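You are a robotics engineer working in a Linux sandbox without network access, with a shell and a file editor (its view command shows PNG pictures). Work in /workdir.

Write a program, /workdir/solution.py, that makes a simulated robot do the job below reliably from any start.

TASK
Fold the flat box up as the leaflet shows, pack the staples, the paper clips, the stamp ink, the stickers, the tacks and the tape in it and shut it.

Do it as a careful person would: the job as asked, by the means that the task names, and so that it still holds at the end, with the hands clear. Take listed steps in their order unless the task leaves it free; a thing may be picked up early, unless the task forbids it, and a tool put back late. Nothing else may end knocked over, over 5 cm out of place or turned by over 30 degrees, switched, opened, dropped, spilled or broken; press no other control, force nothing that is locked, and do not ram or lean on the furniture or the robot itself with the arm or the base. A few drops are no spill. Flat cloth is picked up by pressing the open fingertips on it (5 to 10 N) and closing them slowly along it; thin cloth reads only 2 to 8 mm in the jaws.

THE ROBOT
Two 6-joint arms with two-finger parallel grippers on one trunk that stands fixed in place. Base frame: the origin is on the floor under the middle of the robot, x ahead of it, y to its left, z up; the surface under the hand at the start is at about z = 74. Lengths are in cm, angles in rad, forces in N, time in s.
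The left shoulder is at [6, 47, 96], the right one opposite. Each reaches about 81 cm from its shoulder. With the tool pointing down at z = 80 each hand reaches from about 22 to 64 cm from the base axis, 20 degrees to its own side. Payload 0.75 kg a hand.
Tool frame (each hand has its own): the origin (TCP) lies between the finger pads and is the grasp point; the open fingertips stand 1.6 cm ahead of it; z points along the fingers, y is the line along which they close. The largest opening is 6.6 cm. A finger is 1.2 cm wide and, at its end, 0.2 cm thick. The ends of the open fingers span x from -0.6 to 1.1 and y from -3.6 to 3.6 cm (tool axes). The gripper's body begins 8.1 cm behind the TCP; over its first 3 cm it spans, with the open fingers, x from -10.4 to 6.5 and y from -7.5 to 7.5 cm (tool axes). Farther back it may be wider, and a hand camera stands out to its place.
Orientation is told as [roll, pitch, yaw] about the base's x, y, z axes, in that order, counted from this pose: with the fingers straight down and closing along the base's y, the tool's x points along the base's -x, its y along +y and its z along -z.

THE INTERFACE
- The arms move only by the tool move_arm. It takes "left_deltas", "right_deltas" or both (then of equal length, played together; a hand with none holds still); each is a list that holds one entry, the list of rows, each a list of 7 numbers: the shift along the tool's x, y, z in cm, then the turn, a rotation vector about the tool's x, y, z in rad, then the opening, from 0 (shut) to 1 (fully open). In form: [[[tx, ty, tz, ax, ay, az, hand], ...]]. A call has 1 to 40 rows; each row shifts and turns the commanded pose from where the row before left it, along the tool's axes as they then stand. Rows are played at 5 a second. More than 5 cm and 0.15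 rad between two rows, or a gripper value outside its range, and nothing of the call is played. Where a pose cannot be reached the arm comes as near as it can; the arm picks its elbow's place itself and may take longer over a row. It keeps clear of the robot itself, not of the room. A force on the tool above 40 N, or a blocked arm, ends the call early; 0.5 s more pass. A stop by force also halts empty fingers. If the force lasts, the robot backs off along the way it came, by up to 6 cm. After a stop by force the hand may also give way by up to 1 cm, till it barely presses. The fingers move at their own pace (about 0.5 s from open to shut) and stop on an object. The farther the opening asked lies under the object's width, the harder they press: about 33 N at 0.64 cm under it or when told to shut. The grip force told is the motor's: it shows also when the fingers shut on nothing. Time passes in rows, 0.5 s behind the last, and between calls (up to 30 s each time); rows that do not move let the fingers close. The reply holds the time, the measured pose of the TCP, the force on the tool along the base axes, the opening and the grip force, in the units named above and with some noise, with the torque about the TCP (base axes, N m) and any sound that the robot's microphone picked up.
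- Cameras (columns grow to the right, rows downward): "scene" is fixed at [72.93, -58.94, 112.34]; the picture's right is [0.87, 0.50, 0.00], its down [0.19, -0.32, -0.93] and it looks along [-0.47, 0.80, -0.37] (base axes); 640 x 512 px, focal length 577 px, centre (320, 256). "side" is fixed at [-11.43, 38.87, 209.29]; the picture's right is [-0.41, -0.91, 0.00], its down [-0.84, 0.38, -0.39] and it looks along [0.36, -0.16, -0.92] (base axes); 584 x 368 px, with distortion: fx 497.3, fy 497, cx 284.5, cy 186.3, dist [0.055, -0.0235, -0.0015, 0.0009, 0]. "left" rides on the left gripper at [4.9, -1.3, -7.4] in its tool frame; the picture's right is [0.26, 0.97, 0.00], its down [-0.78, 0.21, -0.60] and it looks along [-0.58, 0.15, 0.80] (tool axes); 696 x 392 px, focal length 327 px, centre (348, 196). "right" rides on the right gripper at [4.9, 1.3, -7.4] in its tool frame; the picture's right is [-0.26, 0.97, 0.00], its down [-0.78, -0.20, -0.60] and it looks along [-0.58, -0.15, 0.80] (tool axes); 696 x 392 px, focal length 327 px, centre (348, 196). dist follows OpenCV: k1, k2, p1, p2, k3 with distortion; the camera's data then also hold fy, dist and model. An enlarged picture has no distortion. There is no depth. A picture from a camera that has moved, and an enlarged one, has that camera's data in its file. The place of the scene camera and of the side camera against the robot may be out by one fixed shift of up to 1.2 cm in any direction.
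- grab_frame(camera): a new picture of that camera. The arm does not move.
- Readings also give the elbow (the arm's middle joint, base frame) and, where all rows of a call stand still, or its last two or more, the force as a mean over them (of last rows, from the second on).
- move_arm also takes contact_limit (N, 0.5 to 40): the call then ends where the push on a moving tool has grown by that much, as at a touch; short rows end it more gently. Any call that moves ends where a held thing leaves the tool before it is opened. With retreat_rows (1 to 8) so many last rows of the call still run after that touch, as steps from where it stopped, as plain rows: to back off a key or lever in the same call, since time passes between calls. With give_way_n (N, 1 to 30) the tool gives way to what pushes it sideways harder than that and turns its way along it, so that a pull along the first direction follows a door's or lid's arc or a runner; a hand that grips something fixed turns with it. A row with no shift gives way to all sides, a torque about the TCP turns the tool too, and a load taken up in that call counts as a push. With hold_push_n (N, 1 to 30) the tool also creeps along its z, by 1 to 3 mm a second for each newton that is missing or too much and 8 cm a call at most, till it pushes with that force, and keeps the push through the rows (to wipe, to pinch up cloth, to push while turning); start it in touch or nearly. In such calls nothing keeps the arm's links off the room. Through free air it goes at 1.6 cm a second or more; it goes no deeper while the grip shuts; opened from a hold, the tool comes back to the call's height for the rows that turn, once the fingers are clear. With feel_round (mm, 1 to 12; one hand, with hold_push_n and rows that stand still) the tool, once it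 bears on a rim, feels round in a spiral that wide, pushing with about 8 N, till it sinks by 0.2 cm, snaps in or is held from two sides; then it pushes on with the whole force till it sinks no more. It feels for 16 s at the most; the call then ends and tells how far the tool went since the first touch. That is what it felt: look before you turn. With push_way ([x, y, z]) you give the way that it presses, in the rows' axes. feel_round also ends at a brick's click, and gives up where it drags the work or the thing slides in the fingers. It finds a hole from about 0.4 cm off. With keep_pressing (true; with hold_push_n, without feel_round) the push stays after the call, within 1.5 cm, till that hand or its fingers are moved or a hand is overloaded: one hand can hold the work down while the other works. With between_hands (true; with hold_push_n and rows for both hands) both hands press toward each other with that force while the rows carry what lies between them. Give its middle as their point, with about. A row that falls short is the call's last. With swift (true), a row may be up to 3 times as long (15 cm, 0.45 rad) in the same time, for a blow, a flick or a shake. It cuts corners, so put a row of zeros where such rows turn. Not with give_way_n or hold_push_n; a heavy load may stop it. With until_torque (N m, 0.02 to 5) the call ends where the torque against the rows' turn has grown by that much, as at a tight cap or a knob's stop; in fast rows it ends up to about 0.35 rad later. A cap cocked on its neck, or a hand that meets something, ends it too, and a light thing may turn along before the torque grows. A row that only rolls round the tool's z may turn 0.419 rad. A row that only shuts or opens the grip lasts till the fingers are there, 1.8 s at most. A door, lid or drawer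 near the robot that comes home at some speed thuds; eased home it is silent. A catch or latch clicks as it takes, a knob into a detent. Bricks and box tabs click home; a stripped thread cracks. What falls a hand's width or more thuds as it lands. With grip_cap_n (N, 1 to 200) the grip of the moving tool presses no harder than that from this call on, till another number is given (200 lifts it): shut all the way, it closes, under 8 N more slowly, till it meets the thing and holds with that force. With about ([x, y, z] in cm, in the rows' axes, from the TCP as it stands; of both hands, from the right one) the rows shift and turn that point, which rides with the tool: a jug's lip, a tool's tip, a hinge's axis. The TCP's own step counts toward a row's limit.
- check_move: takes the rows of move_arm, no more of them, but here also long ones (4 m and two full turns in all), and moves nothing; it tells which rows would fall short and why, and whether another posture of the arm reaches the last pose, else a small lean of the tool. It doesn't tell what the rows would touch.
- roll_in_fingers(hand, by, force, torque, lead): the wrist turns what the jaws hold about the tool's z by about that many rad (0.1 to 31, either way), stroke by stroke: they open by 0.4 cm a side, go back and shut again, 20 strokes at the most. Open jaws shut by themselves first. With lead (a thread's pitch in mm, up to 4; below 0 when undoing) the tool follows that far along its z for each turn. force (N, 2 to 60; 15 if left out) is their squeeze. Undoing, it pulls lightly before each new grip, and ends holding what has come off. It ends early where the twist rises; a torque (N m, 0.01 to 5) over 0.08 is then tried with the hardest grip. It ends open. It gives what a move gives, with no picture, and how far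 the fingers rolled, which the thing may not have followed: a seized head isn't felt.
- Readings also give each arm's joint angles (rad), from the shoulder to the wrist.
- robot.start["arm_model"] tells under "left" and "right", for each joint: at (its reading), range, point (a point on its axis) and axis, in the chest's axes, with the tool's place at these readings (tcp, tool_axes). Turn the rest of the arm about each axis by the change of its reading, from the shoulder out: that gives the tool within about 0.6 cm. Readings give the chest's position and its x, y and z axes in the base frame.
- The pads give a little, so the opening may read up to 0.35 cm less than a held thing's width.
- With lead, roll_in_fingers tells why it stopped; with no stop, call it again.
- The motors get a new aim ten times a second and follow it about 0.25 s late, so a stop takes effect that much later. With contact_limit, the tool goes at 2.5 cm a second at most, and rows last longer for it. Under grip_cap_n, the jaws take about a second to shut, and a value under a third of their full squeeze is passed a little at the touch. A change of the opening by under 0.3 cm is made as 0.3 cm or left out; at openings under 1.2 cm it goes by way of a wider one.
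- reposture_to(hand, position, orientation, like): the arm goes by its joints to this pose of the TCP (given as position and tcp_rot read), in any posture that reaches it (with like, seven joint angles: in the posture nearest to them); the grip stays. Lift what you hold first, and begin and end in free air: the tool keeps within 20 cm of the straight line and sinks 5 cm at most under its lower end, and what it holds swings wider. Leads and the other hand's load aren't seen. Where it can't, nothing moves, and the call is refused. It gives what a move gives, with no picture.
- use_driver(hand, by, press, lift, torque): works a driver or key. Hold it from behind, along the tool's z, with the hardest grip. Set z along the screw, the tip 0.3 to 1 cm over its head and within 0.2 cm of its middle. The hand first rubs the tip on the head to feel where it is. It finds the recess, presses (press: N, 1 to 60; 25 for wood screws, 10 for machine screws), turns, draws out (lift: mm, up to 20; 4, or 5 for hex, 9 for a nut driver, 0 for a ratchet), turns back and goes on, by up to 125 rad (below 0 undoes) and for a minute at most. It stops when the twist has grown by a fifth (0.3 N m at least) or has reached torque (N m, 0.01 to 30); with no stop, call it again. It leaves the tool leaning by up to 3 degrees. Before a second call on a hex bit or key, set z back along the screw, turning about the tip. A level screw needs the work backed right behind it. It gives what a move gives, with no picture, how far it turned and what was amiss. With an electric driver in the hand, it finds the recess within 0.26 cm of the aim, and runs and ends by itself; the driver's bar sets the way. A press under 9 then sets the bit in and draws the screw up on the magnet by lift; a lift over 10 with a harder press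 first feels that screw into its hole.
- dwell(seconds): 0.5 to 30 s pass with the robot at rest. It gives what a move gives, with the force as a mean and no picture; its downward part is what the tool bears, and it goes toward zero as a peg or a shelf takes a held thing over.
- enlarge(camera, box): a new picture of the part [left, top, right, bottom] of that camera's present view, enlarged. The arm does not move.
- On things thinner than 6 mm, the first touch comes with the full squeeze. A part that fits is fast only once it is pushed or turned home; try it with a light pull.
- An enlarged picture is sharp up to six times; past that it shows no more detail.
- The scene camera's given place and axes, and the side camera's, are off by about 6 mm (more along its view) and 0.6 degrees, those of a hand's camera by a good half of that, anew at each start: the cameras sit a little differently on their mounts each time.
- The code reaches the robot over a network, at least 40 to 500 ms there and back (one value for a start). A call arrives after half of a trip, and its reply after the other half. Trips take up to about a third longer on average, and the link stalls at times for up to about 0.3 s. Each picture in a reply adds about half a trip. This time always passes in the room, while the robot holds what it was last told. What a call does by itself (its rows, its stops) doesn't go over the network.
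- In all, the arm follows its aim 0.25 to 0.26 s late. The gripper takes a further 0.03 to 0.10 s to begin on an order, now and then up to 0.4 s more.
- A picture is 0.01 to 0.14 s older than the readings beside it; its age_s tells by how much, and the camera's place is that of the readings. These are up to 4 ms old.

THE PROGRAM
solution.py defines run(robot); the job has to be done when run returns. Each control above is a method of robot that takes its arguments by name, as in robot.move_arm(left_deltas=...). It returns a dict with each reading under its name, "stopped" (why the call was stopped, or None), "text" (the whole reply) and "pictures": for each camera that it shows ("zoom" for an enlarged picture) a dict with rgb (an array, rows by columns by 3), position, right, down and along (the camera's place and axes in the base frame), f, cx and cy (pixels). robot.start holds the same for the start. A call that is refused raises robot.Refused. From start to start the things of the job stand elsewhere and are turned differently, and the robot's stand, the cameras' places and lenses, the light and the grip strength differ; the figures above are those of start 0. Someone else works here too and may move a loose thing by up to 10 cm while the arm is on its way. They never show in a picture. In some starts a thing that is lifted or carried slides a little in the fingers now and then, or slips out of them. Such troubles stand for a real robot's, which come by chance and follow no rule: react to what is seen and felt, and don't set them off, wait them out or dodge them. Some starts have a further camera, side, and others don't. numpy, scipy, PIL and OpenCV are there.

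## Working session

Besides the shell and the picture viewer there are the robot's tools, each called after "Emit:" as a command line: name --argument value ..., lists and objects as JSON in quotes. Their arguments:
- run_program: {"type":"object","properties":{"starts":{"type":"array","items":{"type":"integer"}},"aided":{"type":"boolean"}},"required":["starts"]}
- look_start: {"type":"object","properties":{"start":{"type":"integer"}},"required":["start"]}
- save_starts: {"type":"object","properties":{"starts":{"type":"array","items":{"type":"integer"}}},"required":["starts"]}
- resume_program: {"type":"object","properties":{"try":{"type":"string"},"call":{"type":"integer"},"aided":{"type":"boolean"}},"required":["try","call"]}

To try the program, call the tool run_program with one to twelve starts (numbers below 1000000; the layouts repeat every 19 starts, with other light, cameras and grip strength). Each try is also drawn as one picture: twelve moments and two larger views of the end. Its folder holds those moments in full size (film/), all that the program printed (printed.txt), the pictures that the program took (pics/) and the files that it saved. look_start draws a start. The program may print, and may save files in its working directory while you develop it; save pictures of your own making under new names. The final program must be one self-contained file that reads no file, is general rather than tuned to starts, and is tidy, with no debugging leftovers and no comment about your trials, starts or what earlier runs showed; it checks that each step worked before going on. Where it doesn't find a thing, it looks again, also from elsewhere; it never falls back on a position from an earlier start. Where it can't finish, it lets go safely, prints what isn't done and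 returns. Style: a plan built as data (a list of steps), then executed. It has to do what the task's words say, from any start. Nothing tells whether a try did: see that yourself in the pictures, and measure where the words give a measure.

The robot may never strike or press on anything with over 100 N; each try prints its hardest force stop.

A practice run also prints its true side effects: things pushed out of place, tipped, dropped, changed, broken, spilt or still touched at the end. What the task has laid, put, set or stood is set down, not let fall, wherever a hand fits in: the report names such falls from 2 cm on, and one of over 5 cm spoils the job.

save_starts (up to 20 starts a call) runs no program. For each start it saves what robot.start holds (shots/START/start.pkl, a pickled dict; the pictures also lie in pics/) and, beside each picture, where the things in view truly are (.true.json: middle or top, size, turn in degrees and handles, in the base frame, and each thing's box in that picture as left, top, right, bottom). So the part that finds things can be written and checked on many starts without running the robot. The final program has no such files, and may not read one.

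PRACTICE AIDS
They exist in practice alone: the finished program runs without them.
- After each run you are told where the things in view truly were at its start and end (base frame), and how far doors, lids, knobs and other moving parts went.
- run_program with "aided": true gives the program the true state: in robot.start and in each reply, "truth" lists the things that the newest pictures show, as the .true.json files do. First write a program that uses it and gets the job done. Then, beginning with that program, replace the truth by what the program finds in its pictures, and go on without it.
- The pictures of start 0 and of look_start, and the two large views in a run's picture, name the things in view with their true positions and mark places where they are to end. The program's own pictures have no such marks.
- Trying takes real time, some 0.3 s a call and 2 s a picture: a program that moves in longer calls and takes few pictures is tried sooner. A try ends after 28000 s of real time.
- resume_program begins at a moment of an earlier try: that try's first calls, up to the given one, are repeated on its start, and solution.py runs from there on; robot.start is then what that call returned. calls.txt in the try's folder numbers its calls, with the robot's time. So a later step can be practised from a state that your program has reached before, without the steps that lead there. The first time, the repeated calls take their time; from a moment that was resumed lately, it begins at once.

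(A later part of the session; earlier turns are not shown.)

View /workdir/runs/114_start11/film.png

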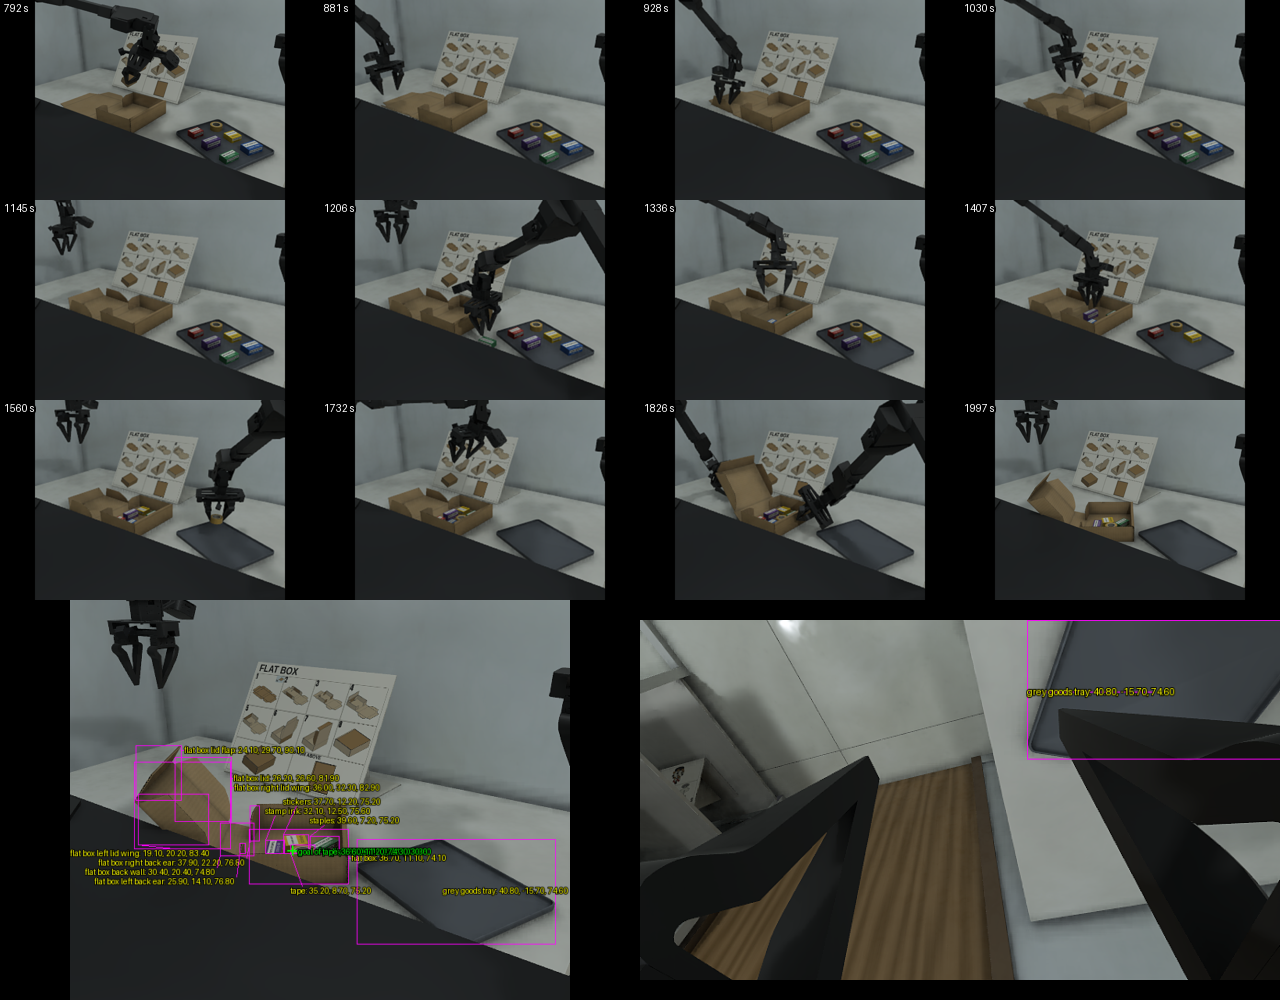

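```bash
cd /workdir && cat src/10_geometry.py src/15_room.py src/20_arm.py
```

```text
import re
from contextlib import suppress
from itertools import product

import cv2
import numpy as np
from scipy.optimize import least_squares
from scipy.spatial import ConvexHull
from scipy.spatial.transform import Rotation

# ---------------------------------------------------------------- geometry

X, Y, Z = np.eye(3)
DOWN = np.diag([-1.0, 1.0, -1.0])


def cos(degrees):
    return np.cos(np.radians(degrees))


def sin(degrees):
    return np.sin(np.radians(degrees))


def unit(v):
    v = np.asarray(v, float)
    return v / np.linalg.norm(v)


def spin(vector):
    """Rotation matrix of a rotation vector."""
    x, y, z = vector
    angle = (x * x + y * y + z * z) ** 0.5
    if angle < 1e-9:
        return np.eye(3)
    k = np.array([[0, -z, y], [z, 0, -x], [-y, x, 0]]) / angle
    return np.eye(3) + np.sin(angle) * k + (1 - np.cos(angle)) * k @ k


def rot(axis, degrees):
    return spin(unit(axis) * np.radians(degrees))


def turn_of(matrix):
    return Rotation.from_matrix(matrix).as_rotvec()


def frame(along, across):
    """Tool axes with the fingers pointing along one way and closing across another."""
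    z = unit(along)
    y = unit(across - z * np.dot(across, z))
    return np.column_stack([np.cross(y, z), y, z])


def climb(score, start, steps, finest):
    """Walks uphill from a start, in ever smaller steps, down to a share of the first ones."""
    here, size = np.array(start, float), 1.0
    best = score(here)
    while size >= finest:
        before = best
        for step in np.diag(steps)[np.flatnonzero(steps)] * size:
            for there in (here + step, here - step):
                value = score(there)
                if value > best:
                    here, best = there, value
                    break
        size *= 1.0 if best > before else 0.5
    return here, best


# ---------------------------------------------------------------- the arms' kinematics

SHOULDER = {"left": np.array([6.0, 47.0, 96.0]), "right": np.array([6.0, -47.0, 96.0])}
HANDED = {"left": -1, "right": 1}
UPPER_ARM, FOREARM, HAND, CROOK = 30.594, 30.0, 19.97, 0.1974
LOWEST = np.array([-3.054, -1.815, 0.035, -3.054, -1.833, -3.054])
HIGHEST = np.array([3.054, 1.222, 3.107, 3.054, 2.199, 3.054])
FLANGE = np.array([[0.0, 0.0, 1.0], [0.0, 1.0, 0.0], [-1.0, 0.0, 0.0]])
STIFFNESS = np.array([50.0, 300.0, 170.0, 40.0, 100.0, 10.0])
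TIP_X, TIP_Z, SPAN = 0.38, 1.55, 6.6


def links(side, q):
    """Tool point, tool axes, elbow and wrist at the joint angles q."""
    s = HANDED[side]
    axes = spin(Z * s * q[0]) @ spin(Y * q[1])
    elbow = SHOULDER[side] + axes @ [6.0, 0.0, 30.0]
    axes = axes @ spin(Y * (q[2] - np.pi / 2))
    wrist = elbow + axes[:, 0] * FOREARM
    axes = axes @ spin(X * s * q[3]) @ spin(Y * q[4]) @ spin(X * s * q[5]) @ FLANGE
    return wrist + HAND * axes[:, 2], axes, elbow, wrist


def forward(side, q):
    return links(side, q)[:2]


def tip_jacobian(side, q, across):
    """How a finger's end, so far off the tool's middle, moves with each joint."""
    def end(angles):
        point, axes = forward(side, angles)
        return point + axes @ [TIP_X, across, TIP_Z]

    return np.column_stack([(end(q + step) - end(q)) / 1e-4 for step in np.eye(6) * 1e-4])


def postures(side, point, axes):
    """Both sets of joint angles that give a tool pose; none where it is too far."""
    s = HANDED[side]
    w = point - HAND * axes[:, 2] - SHOULDER[side]
    far = np.linalg.norm(w)
    if not 5 < far < UPPER_ARM + FOREARM - 0.02:
        return []
    waist = np.arctan2(w[1], w[0])
    lift = np.arccos(w[2] / far) - np.arccos((UPPER_ARM ** 2 + far ** 2 - FOREARM ** 2) / (2 * UPPER_ARM * far))
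    bend = np.pi - np.arccos((UPPER_ARM ** 2 + FOREARM ** 2 - far ** 2) / (2 * UPPER_ARM * FOREARM))
    m = (spin(Z * waist) @ spin(Y * (lift + bend - np.pi / 2))).T @ axes @ FLANGE.T
    pitch = np.arccos(np.clip(m[0, 0], -1, 1))
    return [np.array([s * waist, lift - CROOK, bend + CROOK, s * np.arctan2(k * m[1, 0], -k * m[2, 0]),
                      k * pitch, s * np.arctan2(k * m[0, 1], k * m[0, 2])]) for k in (1, -1)]


def nearest_posture(side, point, axes, like):
    found = postures(side, point, axes)
    return min(found, key=lambda q: np.abs(q - like).sum()) if found else None


def eased_posture(side, point, axes, like):
    """The posture next to the one before; where the wrist is nearly straight, the hand leans aside rather than whirl."""
    q = nearest_posture(side, point, axes, like)
    if q is None or abs(q[4]) > 0.2:
        return q

    def misfit(x):
        there, turned = forward(side, x)
        return np.r_[there - point + (turned - axes)[:, 2] * TIP_Z, turn_of(axes.T @ turned) * [30, 1, 10]]

    x, free = like.copy(), np.eye(6)[[0, 1, 2, 4, 5]]
    for _ in range(3):
        now = misfit(x)
        slope = np.column_stack([(misfit(x + 1e-4 * way) - now) / 1e-4 for way in free])
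        x -= np.linalg.lstsq(slope, now, rcond=1e-4)[0] @ free
    return x if np.linalg.norm(misfit(x)) < 0.04 else q


def within_limits(q, margin=0.0):
    return q is not None and bool(np.all(q > LOWEST + margin) and np.all(q < HIGHEST - margin))


def leeway(side, points, axes):
    """By about how many cm each of many tool poses lies within the arm's reach."""
    w = points - HAND * axes[..., 2] - SHOULDER[side]
    far = np.linalg.norm(w, axis=-1)
    span = np.clip(far, 5, UPPER_ARM + FOREARM - 0.02)
    lift = np.arccos(w[..., 2] / far) - np.arccos((UPPER_ARM ** 2 + span ** 2 - FOREARM ** 2) / (2 * UPPER_ARM * span))
    slope = lift + np.pi / 2 - np.arccos((UPPER_ARM ** 2 + FOREARM ** 2 - span ** 2) / (2 * UPPER_ARM * FOREARM))
    waist = np.arctan2(w[..., 1], w[..., 0])
    forearm = np.stack([np.cos(waist) * np.cos(slope), np.sin(waist) * np.cos(slope), -np.sin(slope)], -1)
    pitch = np.arccos(np.clip((forearm * axes[..., 2]).sum(-1), -1, 1))
    return np.minimum.reduce([(UPPER_ARM + FOREARM - 1 - far) * 0.6, (HIGHEST[1] - 0.1 - lift + CROOK) * 12, (HIGHEST[4] - 0.1 - pitch) * 20])


def by_tip(point, axes, across=0.0):
    """Tool pose that puts the fingers' end, so far off the middle, at a point."""
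    return np.asarray(point, float) - axes @ [TIP_X, across, TIP_Z], axes


def backed(pose, by):
    """A pose drawn back along the fingers."""
    return (pose[0] - by * pose[1][:, 2], *pose[1:])


BODY = np.array([(x, y, z) for z in (-8.1, -12.0)
                 for x, y in ((0, 7.5), (0, -7.5), (6, 0), (4, 4.5), (4, -4.5), (-5, 5), (-5, -5), (-10.4, 0))])


def hull(pose):
    """The outermost points of the hand in a pose (point, axes[, opening])."""
    half = (pose[2] if len(pose) > 2 else SPAN) / 2
    fingers = [(TIP_X, k * (half + out), z) for k in (1, -1) for out, z in ((0.2, TIP_Z), (1.4, -0.8), (2.6, -3.2))]
    return pose[0] + np.r_[fingers, BODY] @ pose[1].T


# ---------------------------------------------------------------- what stands round the box

TABLE = 74.0
BENCH_FRONT, BENCH_UNDERSIDE, BENCH_TOP = 18.4, 78.5, 91.0
LEAFLET_HALF, LEAFLET_HEIGHT = 22.0, 27.0
TRAY_HALF, TRAY_RIM, TRAY_FLOOR, GOODS_TOP = np.array([9.5, 12.5]), 1.2, 0.4, 3.0


class Room:
    """The robot's own bench and shoulders, the leaflet, the tray, and the part of the table that is known to be there."""

    leaflet = tray = table = None

    def clearance(self, points, tray=True):
        """How far each point is from the nearest of these things."""
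        x, z = points[..., 0], points[..., 2]
        gap = np.maximum(x - BENCH_FRONT, np.maximum(z - BENCH_TOP, BENCH_UNDERSIDE - z))
        for shoulder in SHOULDER.values():
            gap = np.minimum(gap, np.maximum(np.hypot(x - shoulder[0], points[..., 1] - shoulder[1]) - 10, z - shoulder[2] - 14))
        if self.leaflet:
            local = (points - self.leaflet[0]) @ self.leaflet[1]
            beside = np.maximum(np.abs(local[..., 1]) - LEAFLET_HALF, z - TABLE - LEAFLET_HEIGHT)
            gap = np.minimum(gap, np.maximum(-local[..., 0], beside))
        if self.tray and tray:
            beside = self.off_tray(points)
            gap = np.minimum(gap, np.minimum(np.maximum(beside, z - TABLE - TRAY_RIM), np.maximum(beside + 2, z - TABLE - GOODS_TOP)))
        return gap

    def off_tray(self, points):
        local = np.abs((points - self.tray[0]) @ self.tray[1][:, :2]) - TRAY_HALF
        return np.maximum(local[..., 0], local[..., 1])

    def support(self, points):
        """How far inside the known part of the table each point lies."""
        return -(points[..., :2] @ self.table[:, :2].T + self.table[:, 2]).max(-1)

    def in_sight(self, eye, points):
        """Which points the bench does not hide."""
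        edge = BENCH_FRONT - 1.9
        share = (edge - points[:, 0]) / np.maximum(eye[0] - points[:, 0], 0.1)
        return (points[:, 0] > edge) | (points[:, 2] + share * (eye[2] - points[:, 2]) < BENCH_UNDERSIDE)


# ---------------------------------------------------------------- moving an arm

PARKED = {"left": np.array([32.0, 40.0, 104.0]), "right": np.array([30.0, -36.0, 100.0])}
DETOURS = ((0.1, 0), (0.2, 0), (0.25, 0.15), (0.4, 0.2), (0.1, -0.2), (0.55, 0.4))


class Trouble(Exception):
    """A step did not work out."""


class Arm:
    """One arm, moved in true coordinates: joint offsets, sag and friction are made up for."""

    push = (np.zeros(3), 0.0)
    squeeze = 200
    white = None
    carrying = False

    def __init__(self, rig, side):
        self.rig, self.side = rig, side
        self.offset = np.zeros(6)
        self.mount = np.zeros(6)
        self.trim = self.sure_trim = np.zeros(6)
        self.way = np.zeros(6)
        self.opening = SPAN
        self.adrift = True
        self.aim = self.read()
        self.goal = self.joints()
        self.lens, (point, axes) = View(rig.last["pictures"][side]), self.aim
        self.bracket = axes.T @ (self.lens.point - point), axes.T @ self.lens.axes

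    def reading(self, name):
        return self.rig.last[f"{self.side}_{name}"]

    def read(self):
        axes = Rotation.from_euler("xyz", self.reading("tcp_rot")).as_matrix() @ DOWN
        return np.array(self.reading("position"), float), axes

    def joints(self):
        return np.delete(np.array(self.reading("joint angles"), float), 2) + self.offset

    def pose(self):
        return forward(self.side, self.joints())

    def lag(self, q, way):
        """How far the joints stay behind their aim, under gravity and friction."""
        point, _, elbow, wrist = links(self.side, q)
        out = [np.hypot(*(p - SHOULDER[self.side])[:2]) for p in (elbow, wrist, point)]
        load = 0.105 * out[0] + 0.08 * out[1] + 0.035 * out[2]
        sag = np.array([0, 2.3 * load, 5, 0, 0, 0])
        friction = np.array([5, 5 + 1.05 * load, 8, 3, 2.5, 5])
        return (way * friction - sag) / 1000 - self.trim

    def strain(self, q):
        """How far beyond their place the joints must aim for a finger to push as it should."""
        force, across = self.push
        if not np.any(force):
            return np.zeros(6)
        return force @ tip_jacobian(self.side, q, across) / 100 / STIFFNESS

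    def aims(self, joint_path, openings):
        """What the controller must aim at (point, axes, opening) to take the arm through these true joint angles."""
        aims = []
        for q, opening in zip(joint_path, openings):
            self.way = np.clip(self.way + (q - self.goal) / 0.002, -1, 1)
            aim = q - self.offset + self.lag(q, self.way) + self.strain(q)
            aims.append((*forward(self.side, np.clip(aim, LOWEST + 0.003, HIGHEST - 0.003)), opening))
            self.goal, self.opening = q, opening
        return aims

    def rows(self, aims):
        """The rows that lead through aims, and for each row the number of the aim that it leads to."""
        rows, numbers = [], []
        for number, (point, axes, opening) in enumerate(aims):
            shift, turn = point - self.aim[0], turn_of(self.aim[1].T @ axes)
            parts = int(max(np.linalg.norm(shift) / 4.9, np.linalg.norm(turn) / 0.148)) + 1
            for part in range(parts):
                now = self.aim[1] @ spin(turn * part / parts)
                rows.append([*map(float, now.T @ shift / parts), *map(float, turn / parts), float(np.clip(opening / SPAN, 0, 1))])
                numbers.append(number)
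            self.aim = point, axes
        return rows, numbers

    def track(self, poses, step, turn, start=None):
        """Joint angles and openings along straight lines through poses (point, axes[, opening])."""
        q, opening = self.goal if start is None else start, self.opening
        point, axes = forward(self.side, q)
        path, openings = [], []
        for pose in poses:
            wide = pose[2] if len(pose) > 2 else opening
            shift, twist = pose[0] - point, turn_of(axes.T @ pose[1])
            parts = int(max(np.linalg.norm(shift) / step, np.linalg.norm(twist) / turn) - 1e-6) + 1
            share = 0.0
            while share < 1 - 1e-6:
                before = q
                for stride in min(1 / parts, 1 - share) * np.array([1, 0.5, 0.25, 0.1]):
                    q = eased_posture(self.side, point + (share + stride) * shift, axes @ spin((share + stride) * twist), before)
                    if q is None or abs(q[3] - before[3]) < 0.22:
                        break
                share += stride
                if not within_limits(q) or np.abs(q - before).max() > 1.2:
                    raise Trouble(f"the {self.side} hand cannot reach {np.round(pose[0])}")
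                path.append(q)
                openings.append(opening + share * (wide - opening))
            point, axes, opening = pose[0], pose[1], wide
        return path, openings

    def play(self, path, openings, **options):
        self.squeeze = options.pop("grip_cap_n", self.squeeze)
        self.rig.play({self: self.aims(path, openings)}, grip_cap_n=self.squeeze, **options)

    def move(self, *poses, step=2.5, turn=0.11, **options):
        self.play(*self.track(poses, step, turn), **options)

    def insist(self, poses, **options):
        """Goes through poses against a load, aiming each time by as much beyond as the hand has stayed behind."""
        beyond = np.zeros(3)
        for pose in poses:
            self.move((pose[0] + beyond, *pose[1:]), **options)
            beyond = np.clip(beyond + 0.8 * (pose[0] - self.pose()[0]), -2, 2)
            say(f'i{np.round(beyond,1)}',self,self.rig.box) #dev

    def swing(self, q, opening=None, **options):
        """Goes to joint angles by the straight way in joint space."""
        opening = self.opening if opening is None else opening
        path, last = [], forward(self.side, self.goal)
        for share in np.linspace(0, 1, 121)[1:]:
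            here = self.goal + share * (q - self.goal)
            point, axes = forward(self.side, here)
            if share == 1 or np.linalg.norm(point - last[0]) > 3.2 or np.linalg.norm(turn_of(last[1].T @ axes)) > 0.105:
                path.append(here)
                last = point, axes
        self.play(path, [opening] * len(path), **options)

    def posture_for(self, poses):
        """The joint angles at the first pose from which all the others can be passed through, or None."""
        found = []
        for q in postures(self.side, *poses[0][:2]):
            try:
                path = self.track(poses, 4.0, 0.2, q)[0]
            except Trouble:
                continue
            if all(within_limits(p, 0.09) for p in path):
                found.append(q)
        return max(found, key=lambda q: q[4]) if found else None

    def effort(self, poses):
        """How far the joints have to turn to begin a path; infinite if it cannot be followed."""
        q = self.posture_for(poses)
        return np.inf if q is None else np.abs(q - self.goal).max() + 10 * (q[4] < 0)

    def travel(self, q, floor, opening=None):
        """Swings to joint angles above a height, by a higher way where the straight one passes too near something."""
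        def margin(route):
            hands = np.array([hull(forward(self.side, a + share * (b - a))) for a, b in zip([self.goal, *route], route)
                              for share in np.linspace(0.1, 0.9, 9)])
            return min(self.rig.room.clearance(hands).min() - 0.5, hands[..., 2].min() - floor + 3)

        self.rise(floor)
        middle, home = (self.goal + q) / 2, postures(self.side, PARKED[self.side], DOWN)[0]
        ways = [middle + change for change in np.array([(0, -lift, tuck, 0, 0, 0) for lift, tuck in DETOURS])]
        routes = [[q], *[[way, q] for way in (*ways, home) if within_limits(way, 0.05)]]
        for stop in max(routes, key=lambda route: min(margin(route), 0)):
            self.swing(stop, opening, grip_cap_n=self.squeeze if opening is None else 200)
        if self.adrift:
            self.rezero()

    def begin(self, poses, opening, floor):
        """Goes over at a safe height to above the first pose of a path."""
        above = [np.r_[poses[0][0][:2], max(floor, poses[0][0][2])], poses[0][1]]
        q = self.posture_for([above, *poses])
        if q is None:
            raise Trouble(f"the {self.side} hand cannot work at {np.round(poses[0][0])}")
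        self.travel(q, floor, opening)

    def easiest(self, paths):
        """Of several paths that do the same, the one that the joints follow best."""
        return min(paths, key=self.effort)

    def park(self, floor=TABLE + 14):
        home = postures(self.side, PARKED[self.side], DOWN)[0]
        if np.abs(home - self.goal).max() > 0.1:
            self.travel(home, floor, SPAN)

    def rise(self, height):
        lack = height - forward(self.side, self.goal)[0][2]
        if lack > 0.5:
            self.shift(Z * lack)

    def shift(self, by, **options):
        point, axes = forward(self.side, self.goal)
        self.move((point + by, axes), **options)

    def grip(self, opening, **options):
        self.play([self.goal], [opening], **options)

    def hold(self, seconds):
        self.rig.note(self.rig.robot.dwell(seconds=seconds))

    def miss(self):
        return self.pose()[0] - forward(self.side, self.goal)[0]

    def settle(self, tolerance=0.12, tries=3):
        """In free air: corrects the aim until the hand is where it should be."""
        for _ in range(tries):
            wanted = self.goal - self.joints()
            if np.linalg.norm(self.miss()) < tolerance and np.abs(wanted).max() < 0.012:
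                break
            self.trim = self.trim - np.clip(wanted, -0.03, 0.03)
            self.sure_trim = self.sure_trim if self.adrift else self.trim
            self.way = np.where(np.abs(wanted) > 0.003, np.sign(wanted), self.way)
            self.play([self.goal], [self.opening])

    def anchor(self):
        """After a stop the controller aims so that the arm stays where it has got to."""
        q = self.joints()
        self.aim, self.adrift = forward(self.side, q - self.offset + self.lag(q, 0)), True

    def resync(self):
        self.goal, self.way = self.joints(), np.zeros(6)
        self.anchor()

    def rezero(self):
        """In free air: tells the controller outright where the aim is."""
        turned = Rotation.from_matrix(self.aim[1] @ DOWN).as_euler("xyz")
        if self.rig.last['t']>20: log(f'{{drift {self.side} {self.miss()}}}',end=' ') #dev
        self.rig.last = self.rig.robot.reposture_to(hand=self.side, position=self.aim[0].tolist(), orientation=turned.tolist(),
                                                    like=list(self.reading("joint angles")))
        self.adrift, self.trim = False, self.sure_trim

    def picture(self):
        """The hand camera's picture with the joint readings at which it was taken."""
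        view = View(self.rig.robot.grab_frame(camera=self.side)["pictures"][self.side], self.white)
        self.white, view.arm, view.joints = view.white, self, self.joints() - self.offset
        view.point, view.axes = self.camera(view.joints)
        return view

    def camera(self, joints, offset=None, mount=None):
        offset = self.offset if offset is None else offset
        mount = self.mount if mount is None else mount
        point, axes = forward(self.side, joints + offset)
        place, turned = self.bracket
        return point + axes @ (place + mount[:3]), axes @ spin(mount[3:]) @ turned

    def unhidden(self, q, points):
        """Which points neither the open fingers nor the bench hide from the hand's camera."""
        point, axes = forward(self.side, q)
        eye = self.bracket[0]
        rays, free = (points - point) @ axes - eye, self.rig.room.in_sight(point + axes @ eye, points)
        for x in (1.5, -1.0):
            crossing = eye + rays * (x - eye[0]) / np.minimum(rays[:, :1], -1e-3)
            free &= (crossing[:, 2] > 1.9) | (np.abs(crossing[:, 1]) < 3.0)
        return free


class Rig:
    """The robot, its newest readings and its two arms."""

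    def __init__(self, robot):
        self.robot, self.last, self.room, self.clicks = robot, robot.start, Room(), 0
        self.left, self.right = Arm(self, "left"), Arm(self, "right")
        self.arms = {"left": self.left, "right": self.right}

    def note(self, reply):
        self.last = reply
        self.clicks += sum(line.count("click") for line in reply["text"].splitlines() if line.startswith("heard"))

    def play(self, aims, **options):
        """Takes one arm or both through their aims. Card that leaves the jaws is no reason to stop."""
        rows, numbers = zip(*[arm.rows(own) for arm, own in aims.items()])
        count = max(map(len, rows))
        rows = [own + [[0.0] * 6 + [own[-1][6]]] * (count - len(own)) for own in rows]
        for first in range(0, count, 40):
            self.note(self.robot.move_arm(**{f"{arm.side}_deltas": [own[first:first + 40]] for arm, own in zip(aims, rows)}, **options))
            text = self.last["text"]
            if self.last["stopped"] or "out of reach" in text:
                slipped = re.search(r"row (\d+).*left the tool", text)
                if slipped and not any(arm.carrying for arm in aims):
                    row = first + int(slipped[1]) - 1
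                    rest = {arm: [(*arm.aim, arm.opening)] for arm in self.arms.values()}
                    rest.update({arm: aims[arm][own[min(row, len(own) - 1)]:] for arm, own in zip(aims, numbers)})
                    for arm in rest:
                        log(f"{{{arm.side} read-aim {arm.read()[0]-rest[arm][0][0]} F {arm.reading('contact_force')}}}",end=' ') #dev
                        arm.anchor()
                    self.play(rest, **options)
                    return
                for arm in self.arms.values() if self.last["stopped"] else aims:
                    arm.resync()
                raise Trouble(f"the {' or '.join(arm.side for arm in aims)} hand was stopped on its way")

    def together(self, left, right):
        """Takes both hands in step through as many closely set poses."""
        self.play({arm: arm.aims(*arm.track(poses, 4.0, 0.14)) for arm, poses in ((self.left, left), (self.right, right))})
```

```bash
cd /workdir && cat src/30_view.py src/45_matching.py src/50_looking.py
```

```text
# ---------------------------------------------------------------- pictures

GRID = np.dstack(np.meshgrid(np.arange(-10.0, 100.0), np.arange(-80.0, 100.0), [TABLE], indexing="ij"))


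def ramp(values, low, high):
    return np.clip((values - low) / (high - low), 0, 1)


class View:
    """A picture, its colours told against the white of the table, and the camera that took it."""

    def __init__(self, picture, white=None):
        self.point = np.array(picture["position"], float)
        u, _, v = np.linalg.svd(np.column_stack([picture[k] for k in ("right", "down", "along")]))
        self.axes = u @ v
        self.focal, self.centre = picture["f"], np.array([picture["cx"], picture["cy"]], float) - 0.5
        smooth = cv2.GaussianBlur(np.asarray(picture["rgb"], np.float32), (0, 0), 0.8)
        self.size = np.array(smooth.shape[1::-1])
        self.white = self.palest(smooth) if white is None else white
        self.colour = smooth / self.white
        self.light = self.colour.mean(2)
        self.warmth = (self.colour[..., 0] - self.colour[..., 2]) / (3 * self.light + 0.03)
        warm = ramp(self.warmth, 0.065, 0.1) * ramp(self.light, 0.25, 0.35) * (self.warmth < 0.25)
        # 1 where a pixel shows card, -1 where it shows something pale, 0 where it is too dark or too gaudy to tell.
        self.card = warm - ramp(-self.warmth, -0.065, -0.03) * ramp(self.light, 0.45, 0.55)

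    @staticmethod
    def palest(image):
        pixels = image[::3, ::3].reshape(-1, 3)
        total = pixels.sum(1)
        bright = pixels[total > 0.75 * np.percentile(total, 95)]
        warmth = (bright[:, 0] - bright[:, 2]) / bright.sum(1)
        return np.median(bright[warmth < np.percentile(warmth, 30) + 0.04], 0)

    def project(self, points, camera=None):
        point, axes = camera or (self.point, self.axes)
        local = (points - point) @ axes
        return local[..., :2] / np.maximum(local[..., 2:], 0.5) * self.focal + self.centre

    def ahead(self, points, camera=None):
        point, axes = camera or (self.point, self.axes)
        return (points - point) @ axes[:, 2] > 1.5

    def sample(self, image, pixels):
        return cv2.remap(image, np.float32(pixels), None, cv2.INTER_LINEAR)

    def read_at(self, image, points):
        """What a picture shows at a sheet of points in the room."""
        return self.sample(image, np.where(self.ahead(points)[..., None], self.project(points), -9))

    def on_plane(self, pixels, height):
        rays = np.c_[(pixels - self.centre) / self.focal, np.ones(len(pixels))] @ self.axes.T
        return self.point + rays * (height - self.point[2]) / np.minimum(rays[:, 2:], -0.01)

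    def cover(self, shapes, camera=None, shrink=1):
        """The pixels that convex shapes cover, in a picture shrunk so many times."""
        mask = np.zeros(self.size[::-1] // shrink, np.uint8)
        for shape in shapes:
            shape = shape[self.ahead(shape, camera)]
            if len(shape) > 2:
                pixels = np.int32(((self.project(shape, camera) + 0.5) / shrink - 0.5) * 8)
                cv2.fillConvexPoly(mask, cv2.convexHull(pixels), 1, shift=3)
        return mask


def best_fit(evidence, shapes, yaws, allowed=True):
    """Where on the table's grid, and how turned, flat shapes cover the most of the evidence and border on the least."""
    best = (-np.inf,)
    for yaw in yaws:
        inside = np.zeros((91, 91), np.uint8)
        for shape in shapes:
            corners = np.array(shape) @ rot(Z, yaw)[:2, :2].T + 45
            cv2.fillPoly(inside, [np.int32(corners[:, ::-1] * 16)], 1, shift=4)
        pattern = 2.0 * inside - cv2.dilate(inside, np.ones((9, 9), np.uint8))
        score = cv2.filter2D(evidence, -1, pattern / np.abs(pattern).sum(), borderType=cv2.BORDER_CONSTANT) * allowed
        cell = np.unravel_index(score.argmax(), score.shape)
        best = max(best, (score[cell], *GRID[cell][:2], yaw))
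    return best


# ---------------------------------------------------------------- finding the box in pictures

def skyline(view, edges, camera=None):
    """The points of the box that stand out against the background: their numbers, places, pixels and outward normals."""
    points, ways, normals = edges
    eye = (camera or (view.point, view.axes))[0]
    points = points + normals * np.sign(((eye - points) * normals).sum(1))[:, None] * CARD / 2
    mask, pixels = view.cover(np.split(points, CUTS), camera), view.project(points, camera)
    along = view.project(points + 0.05 * ways, camera) - pixels
    across = along[:, ::-1] * [1, -1] / (np.linalg.norm(along, axis=1)[:, None] + 1e-9)
    gaps = np.array([1.5, 3, 6, 9])[:, None, None] * across
    one, other = (view.sample(mask, pixels + k * gaps) for k in (1, -1))
    outward = 1.0 * (other[:2].all(0) & ~one.any(0)) - (one[:2].all(0) & ~other.any(0))
    inside = np.all((pixels > 10) & (pixels < view.size - 10), 1) & view.ahead(points, camera)
    kept = np.flatnonzero((outward != 0) & inside)
    return kept, points[kept], pixels[kept], (across * outward[:, None])[kept]


def card_ends(view, pixels, normals, reach):
    """For pixels near the card's edge: whether it is found within reach along each normal, and how far out."""
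    steps = np.arange(-reach - 4, reach + 4.01, 0.5)
    line = pixels[:, None] + steps[:, None] * normals[:, None]
    warmth, card = view.sample(view.warmth, line), view.sample(view.card, line)
    drop = (warmth[:, 4:-12] - warmth[:, 12:-4]) * (card[:, :-16] > 0.3) * (card[:, 16:] < -0.3)
    best, rows = drop.argmax(1), np.arange(len(pixels))
    near = best[:, None] + 7 + np.arange(-4, 5)
    weight = np.clip((warmth[:, :-2] - warmth[:, 2:])[rows[:, None], near], 0, None) ** 2 + 1e-12
    return drop[rows, best] > 0.05, (steps[near + 1] * weight).sum(1) / weight.sum(1)


def spot_blank(view, near=None):
    """The flat blank as one picture shows it, and how well it fits."""
    yaws = range(-60, 61, 4) if near is None else near.yaw + np.arange(-12, 13, 3)
    allowed = np.linalg.norm(GRID - (SHOULDER["left"] if near is None else near.origin), axis=2) < (70 if near is None else 14)
    fit, x, y, yaw = best_fit(view.read_at(view.card, GRID), [panel[3] for panel in PANELS.values()], yaws, allowed)
    return Box(x, y, TABLE, yaw), fit


def lock_on_blank(view, box):
    """Matches the blank's rim in a hand camera's picture whose place is known only roughly."""
    change, edges = np.zeros(6), box.edges()

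    def camera(x):
        return view.point + x[:3], spin(x[3:]) @ view.axes

    def misfit(x):
        return np.r_[((view.project(points, camera(x)) - pixels) * normals).sum(1), x[:3] * 0.5, x[3:] * 5]

    for reach in (30, 20, 12, 6, 4):
        _, points, pixels, normals = skyline(view, edges, camera(change))
        if len(points) < 10:
            return np.zeros((0, 3)), np.zeros((0, 2)), np.zeros((0, 2))
        found, out = card_ends(view, pixels, normals, reach)
        points, pixels, normals = points[found], (pixels + out[:, None] * normals)[found], normals[found]
        change = least_squares(misfit, change, loss="cauchy", f_scale=max(0.5, reach / 6)).x
    good = np.abs(misfit(change)[:-6]) < 0.8
    return (points[good] - box.origin) @ box.axes, pixels[good], normals[good]


def calibrate(rig, box, matches, touches=()):
    """Finds both arms' joint offsets and camera mounts, and the blank's place, from matched rims and from touches; tells each picture's misfit."""
    arms = (rig.left, rig.right)
    start = np.r_[rig.left.offset, rig.left.mount, rig.right.offset, rig.right.mount, box.origin, box.yaw]
    spread = np.tile(np.r_[0.02, 0.015, 0.015, 0.05, 0.05, 0.05, 0.3, 0.25, 0.4, [0.006] * 3], 2)

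    def gaps(x):
        blank, own = Box(*x[24:]), dict(zip(arms, x[:24].reshape(2, 2, 6)))
        return [((view.project(blank.origin + rim @ blank.axes.T, view.arm.camera(view.joints, *own[view.arm])) - pixels) * normals).sum(1)
                for view, (rim, pixels, normals) in matches]

    def heights(x):
        own = dict(zip(arms, x[:24].reshape(2, 2, 6)))
        poses = [(*forward(arm.side, joints + own[arm][0]), height) for arm, joints, height in touches]
        return np.array([point[2] + axes[2] @ [TIP_X, 0, TIP_Z] - 0.2 * abs(axes[2, 1]) - x[26] - height for point, axes, height in poses])

    if touches: log('touch before',heights(start)) #dev
    x = least_squares(lambda x: np.r_[np.concatenate(gaps(x)) * 0.3, np.repeat(heights(x), 9) * 6, x[:24] / spread, (x[26] - TABLE) * 5], start,
                      loss="soft_l1", x_scale=np.r_[spread, 1, 1, 1, 1]).x
    if touches: log('after',heights(x),'moved',x[24:]-start[24:],'mount',x[6:9],x[18:21],'misfit',np.mean(np.abs(np.concatenate(gaps(start)))).round(2),np.mean(np.abs(np.concatenate(gaps(x)))).round(2)) #dev
    for arm, (offset, mount) in zip(arms, x[:24].reshape(2, 2, 6)):
        arm.goal, arm.offset, arm.mount = arm.goal + offset - arm.offset, offset, mount
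    box.origin, box.yaw = x[24:27], x[27]
    return np.array([np.mean(np.abs(own)) for own in gaps(x)])


def rough_state(box, views, spread, wide):
    """The state in which the box covers the most card and the least table, near its last one or, if wide, farther off."""
    halves, before = [cv2.resize(view.card, view.size // 2, interpolation=cv2.INTER_AREA) for view in views], box.state
    least, most = box.bounds()
    free = np.flatnonzero(((spread > 6) | wide) & (most > least))
    free = free[free > 2]

    def score(state):
        panels = box.in_state(np.clip(state, least, most)).panels()
        covered = sum(half[view.cover(panels, shrink=2) > 0].sum() for view, half in zip(views, halves))
        return covered - np.sum(((state - before)[:3] * [2, 2, 1]) ** 2) - 0.5 * np.abs(state - before)[3:].sum()

    def rebent(state):
        for group in [free[spread[free] > 20], *free[:, None]]:
            angles = list(product(*[np.arange(least[slot], most[slot], 10 if len(group) < 3 else 20) for slot in group]))
            trials = np.tile(state, (len(angles), 1))
            trials[:, group] = angles
            state = max([state, *trials], key=score)
        return state

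    def best(starts, steps, finest):
        return max((climb(score, start, steps, finest) for start in starts), key=lambda found: found[1])[0]

    still = np.zeros(len(CREASES))
    moved = best([before, *[before + np.r_[x, y, 0, still] for x, y in product((-7, 7), repeat=2) if wide]], np.r_[2, 2, 4, still], 0.25)
    steps = np.r_[1, 1, 2, still]
    steps[free] = 8
    return np.clip(best([rebent(before), rebent(moved)], steps, 0.2), least, most)


def edge_slopes(view, points, normals, slopes, camera=None):
    """How far each point moves along its normal in the picture with each number of the box's state."""
    moved = view.project(points[:, None] + 0.01 * slopes, camera) - view.project(points, camera)[:, None]
    return np.einsum("nkp,np->nk", moved, normals) * 100


def refine_state(box, views, state, spread):
    """Draws the box's edges onto the card's; tells the state, how well it is known, and which share of the edges fit."""
    start = state
    for reach in (9, 6, 4, 3, 3):
        guess = box.in_state(state)
        edges, slopes = guess.edges(), guess.slopes()
        known, pull, agreed, denied = np.diag(spread ** -2.0), (start - state) / spread ** 2, 0, 0
        for view in views:
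            kept, points, pixels, normals = skyline(view, edges)
            if len(kept):
                found, out = card_ends(view, pixels, normals, reach)
                slope, weight = edge_slopes(view, points, normals, slopes[kept]), found * EDGE_WEIGHT / (1 + (out * 2.5 / reach) ** 2)
                known, pull = known + slope.T * weight @ slope, pull + slope.T @ (weight * out)
                inner, outer = view.sample(view.card, pixels + np.array([-4, 4])[:, None, None] * normals)
                agreed, denied = agreed + found.sum(), denied + np.sum(~found & ((inner < -0.5) | (outer > 0.5)))
        state = state + np.linalg.solve(known, pull)
    return np.clip(state, *box.bounds()), known, agreed / (agreed + denied + 5)


EDGE_WEIGHT = 0.05


# ---------------------------------------------------------------- looking round

SLANTS = list(product(range(-120, 121, 30), (-15, 5, 25), (-25, 0, 25)))
OVERLOOKS = {"left": [(27, 30, 109, 18), (34, 14, 106, 10), (34, 48, 108, 10)],
             "right": [(28, -14, 109, 18), (34, -20, 106, 0), (34, -36, 108, 10), (28, -2, 104, 10)]}


def stations(arm, targets, distances, floor, slants=SLANTS):
    """The postures above a height from which the hand's camera sees one of the targets over the fingers."""
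    (place, turned), found = arm.bracket, []
    for target, far, (yaw, pitch, roll) in product(targets, distances, slants):
        axes = rot(Z, yaw) @ rot(Y, pitch) @ rot(X, roll) @ DOWN
        pose = target - far * axes @ turned @ unit([0, -0.25, 1]) - axes @ place, axes
        q = (postures(arm.side, *pose) or [None])[0]
        if within_limits(q, 0.15) and q[4] > 0.35 and hull(pose)[:, 2].min() > floor and arm.rig.room.clearance(hull(pose)).min() > 1.5:
            found.append(q)
    return found


def look_from(arm, q, floor):
    """A picture from a posture, or from as near to it as the arm gets."""
    with suppress(Trouble):
        arm.travel(q, floor, SPAN)
    return arm.picture()


def overlook(arm, x, y, z, pitch):
    return look_from(arm, postures(arm.side, np.array([x, y, z], float), rot(Y, pitch) @ DOWN)[0], z - 12)


def lookouts(arm, box, count):
    """Postures, as unlike as can be, from which the hand's camera sees much of the flat blank's rim."""
    edges, found = box.edges(), []
    for q in stations(arm, [box.at(0, y, 0) for y in (-12, -3, 8, 20)], (24, 31, 38), box.above):
        camera = arm.camera(q - arm.offset)
        rim = skyline(arm.lens, edges, camera)[1]
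        found.append((np.sum(np.linalg.norm(rim[arm.unhidden(q, rim)] - camera[0], axis=1) ** -0.5), q, camera[1]))
    found = sorted(found, key=lambda item: -item[0])[:max(len(found) // 2, count)]
    chosen = found[:1]
    while found and len(chosen) < count:
        chosen.append(max(found, key=lambda item: min(np.linalg.norm(item[2] - other[2]) + np.linalg.norm(item[1][:3] - other[1][:3])
                                                      for other in chosen)))
    tour, left = [arm.goal], [item[1] for item in chosen]
    while left:
        tour.append(left.pop(int(np.argmin([np.abs(q - tour[-1]).max() for q in left]))))
    return tour[1:]


def leaning_board(x, y, yaw, lean):
    return np.array([x, y, TABLE]), rot(Z, yaw) @ rot(Y, lean)


def find_leaflet(box, views):
    """The leaning plane beyond the blank on which the views agree about the leaflet's brown drawings, or None."""
    brown = [view.card * (1 - cv2.dilate(view.cover(box.panels()), np.ones((11, 11), np.uint8))) for view in views]

    def votes(plane, step):
        foot, axes = leaning_board(plane[0], box.origin[1], *plane[1:])
        along, up = np.meshgrid(np.arange(-20, 35, step), np.arange(1, 28, step))
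        points = foot + np.dstack([0 * up, along, up]) @ axes.T
        seen = np.array([view.read_at(image, points) for view, image in zip(views, brown)])
        return np.clip(np.clip(seen, 0, 1).sum(0) - 1 + 2 * np.clip(seen, -1, 0).sum(0), 0, None) * step ** 2, along

    def score(plane, step=0.5):
        return votes(plane, step)[0].sum() * (1 - ((plane[2] - 30) / 40) ** 2)

    planes = product(box.edges()[0][:, 0].max() + np.arange(-4, 25, 1.5), (-12, -6, 0, 6, 12), (20, 30, 40))
    start = np.array(max(planes, key=lambda plane: score(plane, 1.5)))
    ways = np.array([[1, 0, 0], [0.4, 3, 0], [-1, 0, 4]])
    found, best = climb(lambda shares: score(start + shares @ ways), np.zeros(3), np.ones(3), 0.1)
    if best < 60:
        return None
    plane = start + found @ ways
    (weight, along), (foot, axes) = votes(plane, 0.5), leaning_board(plane[0], box.origin[1], *plane[1:])
    return foot + axes[:, 1] * np.percentile(along[weight > 0.1], [2, 98]).mean(), axes


def find_tray(views):
    """The middle and the axes of the dark tray under the coloured goods, or None."""
    dark, gaudy = [], []
    for view in views:
        hue, strength, value = cv2.split(cv2.cvtColor(view.colour, cv2.COLOR_RGB2HSV))
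        free = view.arm.unhidden(view.joints + view.arm.offset, GRID.reshape(-1, 3)).reshape(GRID.shape[:2])
        bright = np.float32((strength > 0.35) & (value > 0.3) & ((hue > 100) | (hue < 12)))
        gaudy.append(view.read_at(bright, GRID + Z * 2) * free)
        dark.append(view.read_at(np.where(view.card > 0.5, -1, 1 - 2 * ramp(view.light, 0.5, 0.6)) * (view.light > 0.22), GRID + Z) * free)
    evidence = np.sum(dark, 0) / np.maximum(np.abs(dark).sum(0), 1)
    allowed = cv2.blur(np.max(gaudy, 0), (19, 19)) * 19 ** 2 > 12
    fit, x, y, yaw = best_fit(evidence, [TRAY_HALF * [(1, 1), (-1, 1), (-1, -1), (1, -1)]], range(0, 180, 3), allowed)
    log('tray',round(fit,2),x,y,yaw)
    return (np.array([x, y, TABLE]), rot(Z, yaw)) if fit > 0.5 else None


def touch_pose(arm, box, far, lean):
    """A pose, about so far from the shoulder, in which the shut fingers rest on the flat blank or just before it; None if there is none."""
    room, found = arm.rig.room, []
    spots = [*product((-7, 0, 7), (-17.3, -11.3, -4, 4, 18, 26), [CARD]), *product((-21, -14, -7, 0, 7, 14), (-23, -27), [0])]
    for spot, turn in product(spots, (90, -90)):
        point = box.at(spot)
        out = point - SHOULDER[arm.side]
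        pose = by_tip(point, rot(Z, np.degrees(np.arctan2(out[1], out[0]))) @ rot(Y, -lean) @ rot(Z, turn) @ DOWN)
        free = min(room.support(point), room.off_tray(point) - 1, room.clearance(hull((*pose, 0))).min(), leeway(arm.side, *pose))
        if free > 1.5 and arm.posture_for([backed(pose, 6), pose]) is not None:
            found.append((abs(np.hypot(*out[:2]) - far) + 2 * arm.effort([pose]) + 4 * (spot[2] == 0), pose))
    return min(found, key=lambda item: item[0])[1] if found else None


def touch(arm, box, pose):
    """Lowers the shut fingers till they bear on what lies under a pose; tells the arm, its readings and the height that it touched."""
    arm.begin([pose], 0, box.above)
    arm.move((pose[0] + 1.6 * Z, pose[1]))
    for height in np.arange(0.8, -3, -0.4):
        arm.move((pose[0] + height * Z, pose[1]), step=0.3)
        if arm.reading("contact_force")[2] > 9:
            joints = arm.joints() - arm.offset
            arm.move(backed(pose, 4))
            return arm, joints, (pose[0] + pose[1] @ [TIP_X, 0, TIP_Z] - box.origin)[2]
    raise Trouble("nothing is felt where the table should be")


def inspect(arm, box, panels, worked=(), within=0.13):
    """Looks at the box until it is known to within so many cm where these panels are; the worked creases may have any angle."""
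    loose = [name for name in CREASES if name.endswith("ear") and PANELS[name][0] in worked]
    spread = np.array([3, 3, 6] + [40 if name in worked else 12 if name in loose else 5 if abs(box.bend[name]) > 8 else 1 for name in CREASES], float)
    watched = np.isin(OWNER, [list(PANELS).index(name) for name in panels])
    views, state = list(box.views), box.state
    known = refine_state(box, views, state, spread)[1]
    for turn in range(6):
        guess = box.in_state(state)
        edges, slopes = guess.edges(), guess.slopes()
        moment = np.einsum("nki,nli->kl", slopes[watched], slopes[watched]) / watched.sum()

        def doubt(known):
            return np.trace(np.linalg.solve(known, moment)) ** 0.5

        def cost(q):
            camera = arm.camera(q - arm.offset)
            kept, points, _, normals = skyline(arm.lens, edges, camera)
            slope = edge_slopes(arm.lens, points, normals, slopes[kept], camera)[arm.unhidden(q, points)]
            away = np.abs(q - arm.goal).max()
            return np.log(doubt(known + slope.T @ slope * EDGE_WEIGHT)) + 0.25 * away + 5 * (len(views) + turn > 0 and away < 0.3)

        if turn == 0 and not worked and doubt(known) < within + 0.05:
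            return
        target, height = edges[0][watched].mean(0), max(guess.above, box.above)
        nearest = max(22 if turn < 2 else 31, height - target[2] + 10)
        places = stations(arm, [target, (target + guess.at(0, 6, 2)) / 2], nearest + np.array([0, 7, 14]), height)
        if not places:
            break
        views.append(look_from(arm, min(sorted(places, key=lambda q: np.abs(q - arm.goal).max())[:200], key=cost), height))
        found, known, fit = refine_state(box, views, rough_state(box, views, spread, False), spread)
        wide=bool(fit<0.86) #dev
        if fit < 0.86:
            other = refine_state(box, views, rough_state(box, views, spread, True), spread)
            found, known, fit = other if other[2] > fit + 0.03 else (found, known, fit)
        surprise = np.max(np.abs(found - box.state) / np.r_[2.5, 2.5, 5, [15] * len(CREASES)])
        log(f'[{fit:.2f} {doubt(known):.2f}]' if fit<0.88 or turn>2 else '.',end='')
        if fit < 0.8:
            views, known = views[-1:] if len(views) > 1 else views, np.diag(spread ** -2)
        elif fit > 0.89 - 0.015 * turn and doubt(known) < within + 0.035 * turn and (len(views) > 1 or surprise < 1):
            box.take_state(found)
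            box.views = views[-3:]
            return
        else:
            state = found
    box.views = ()
    raise Trouble("the box is not seen clearly")
```

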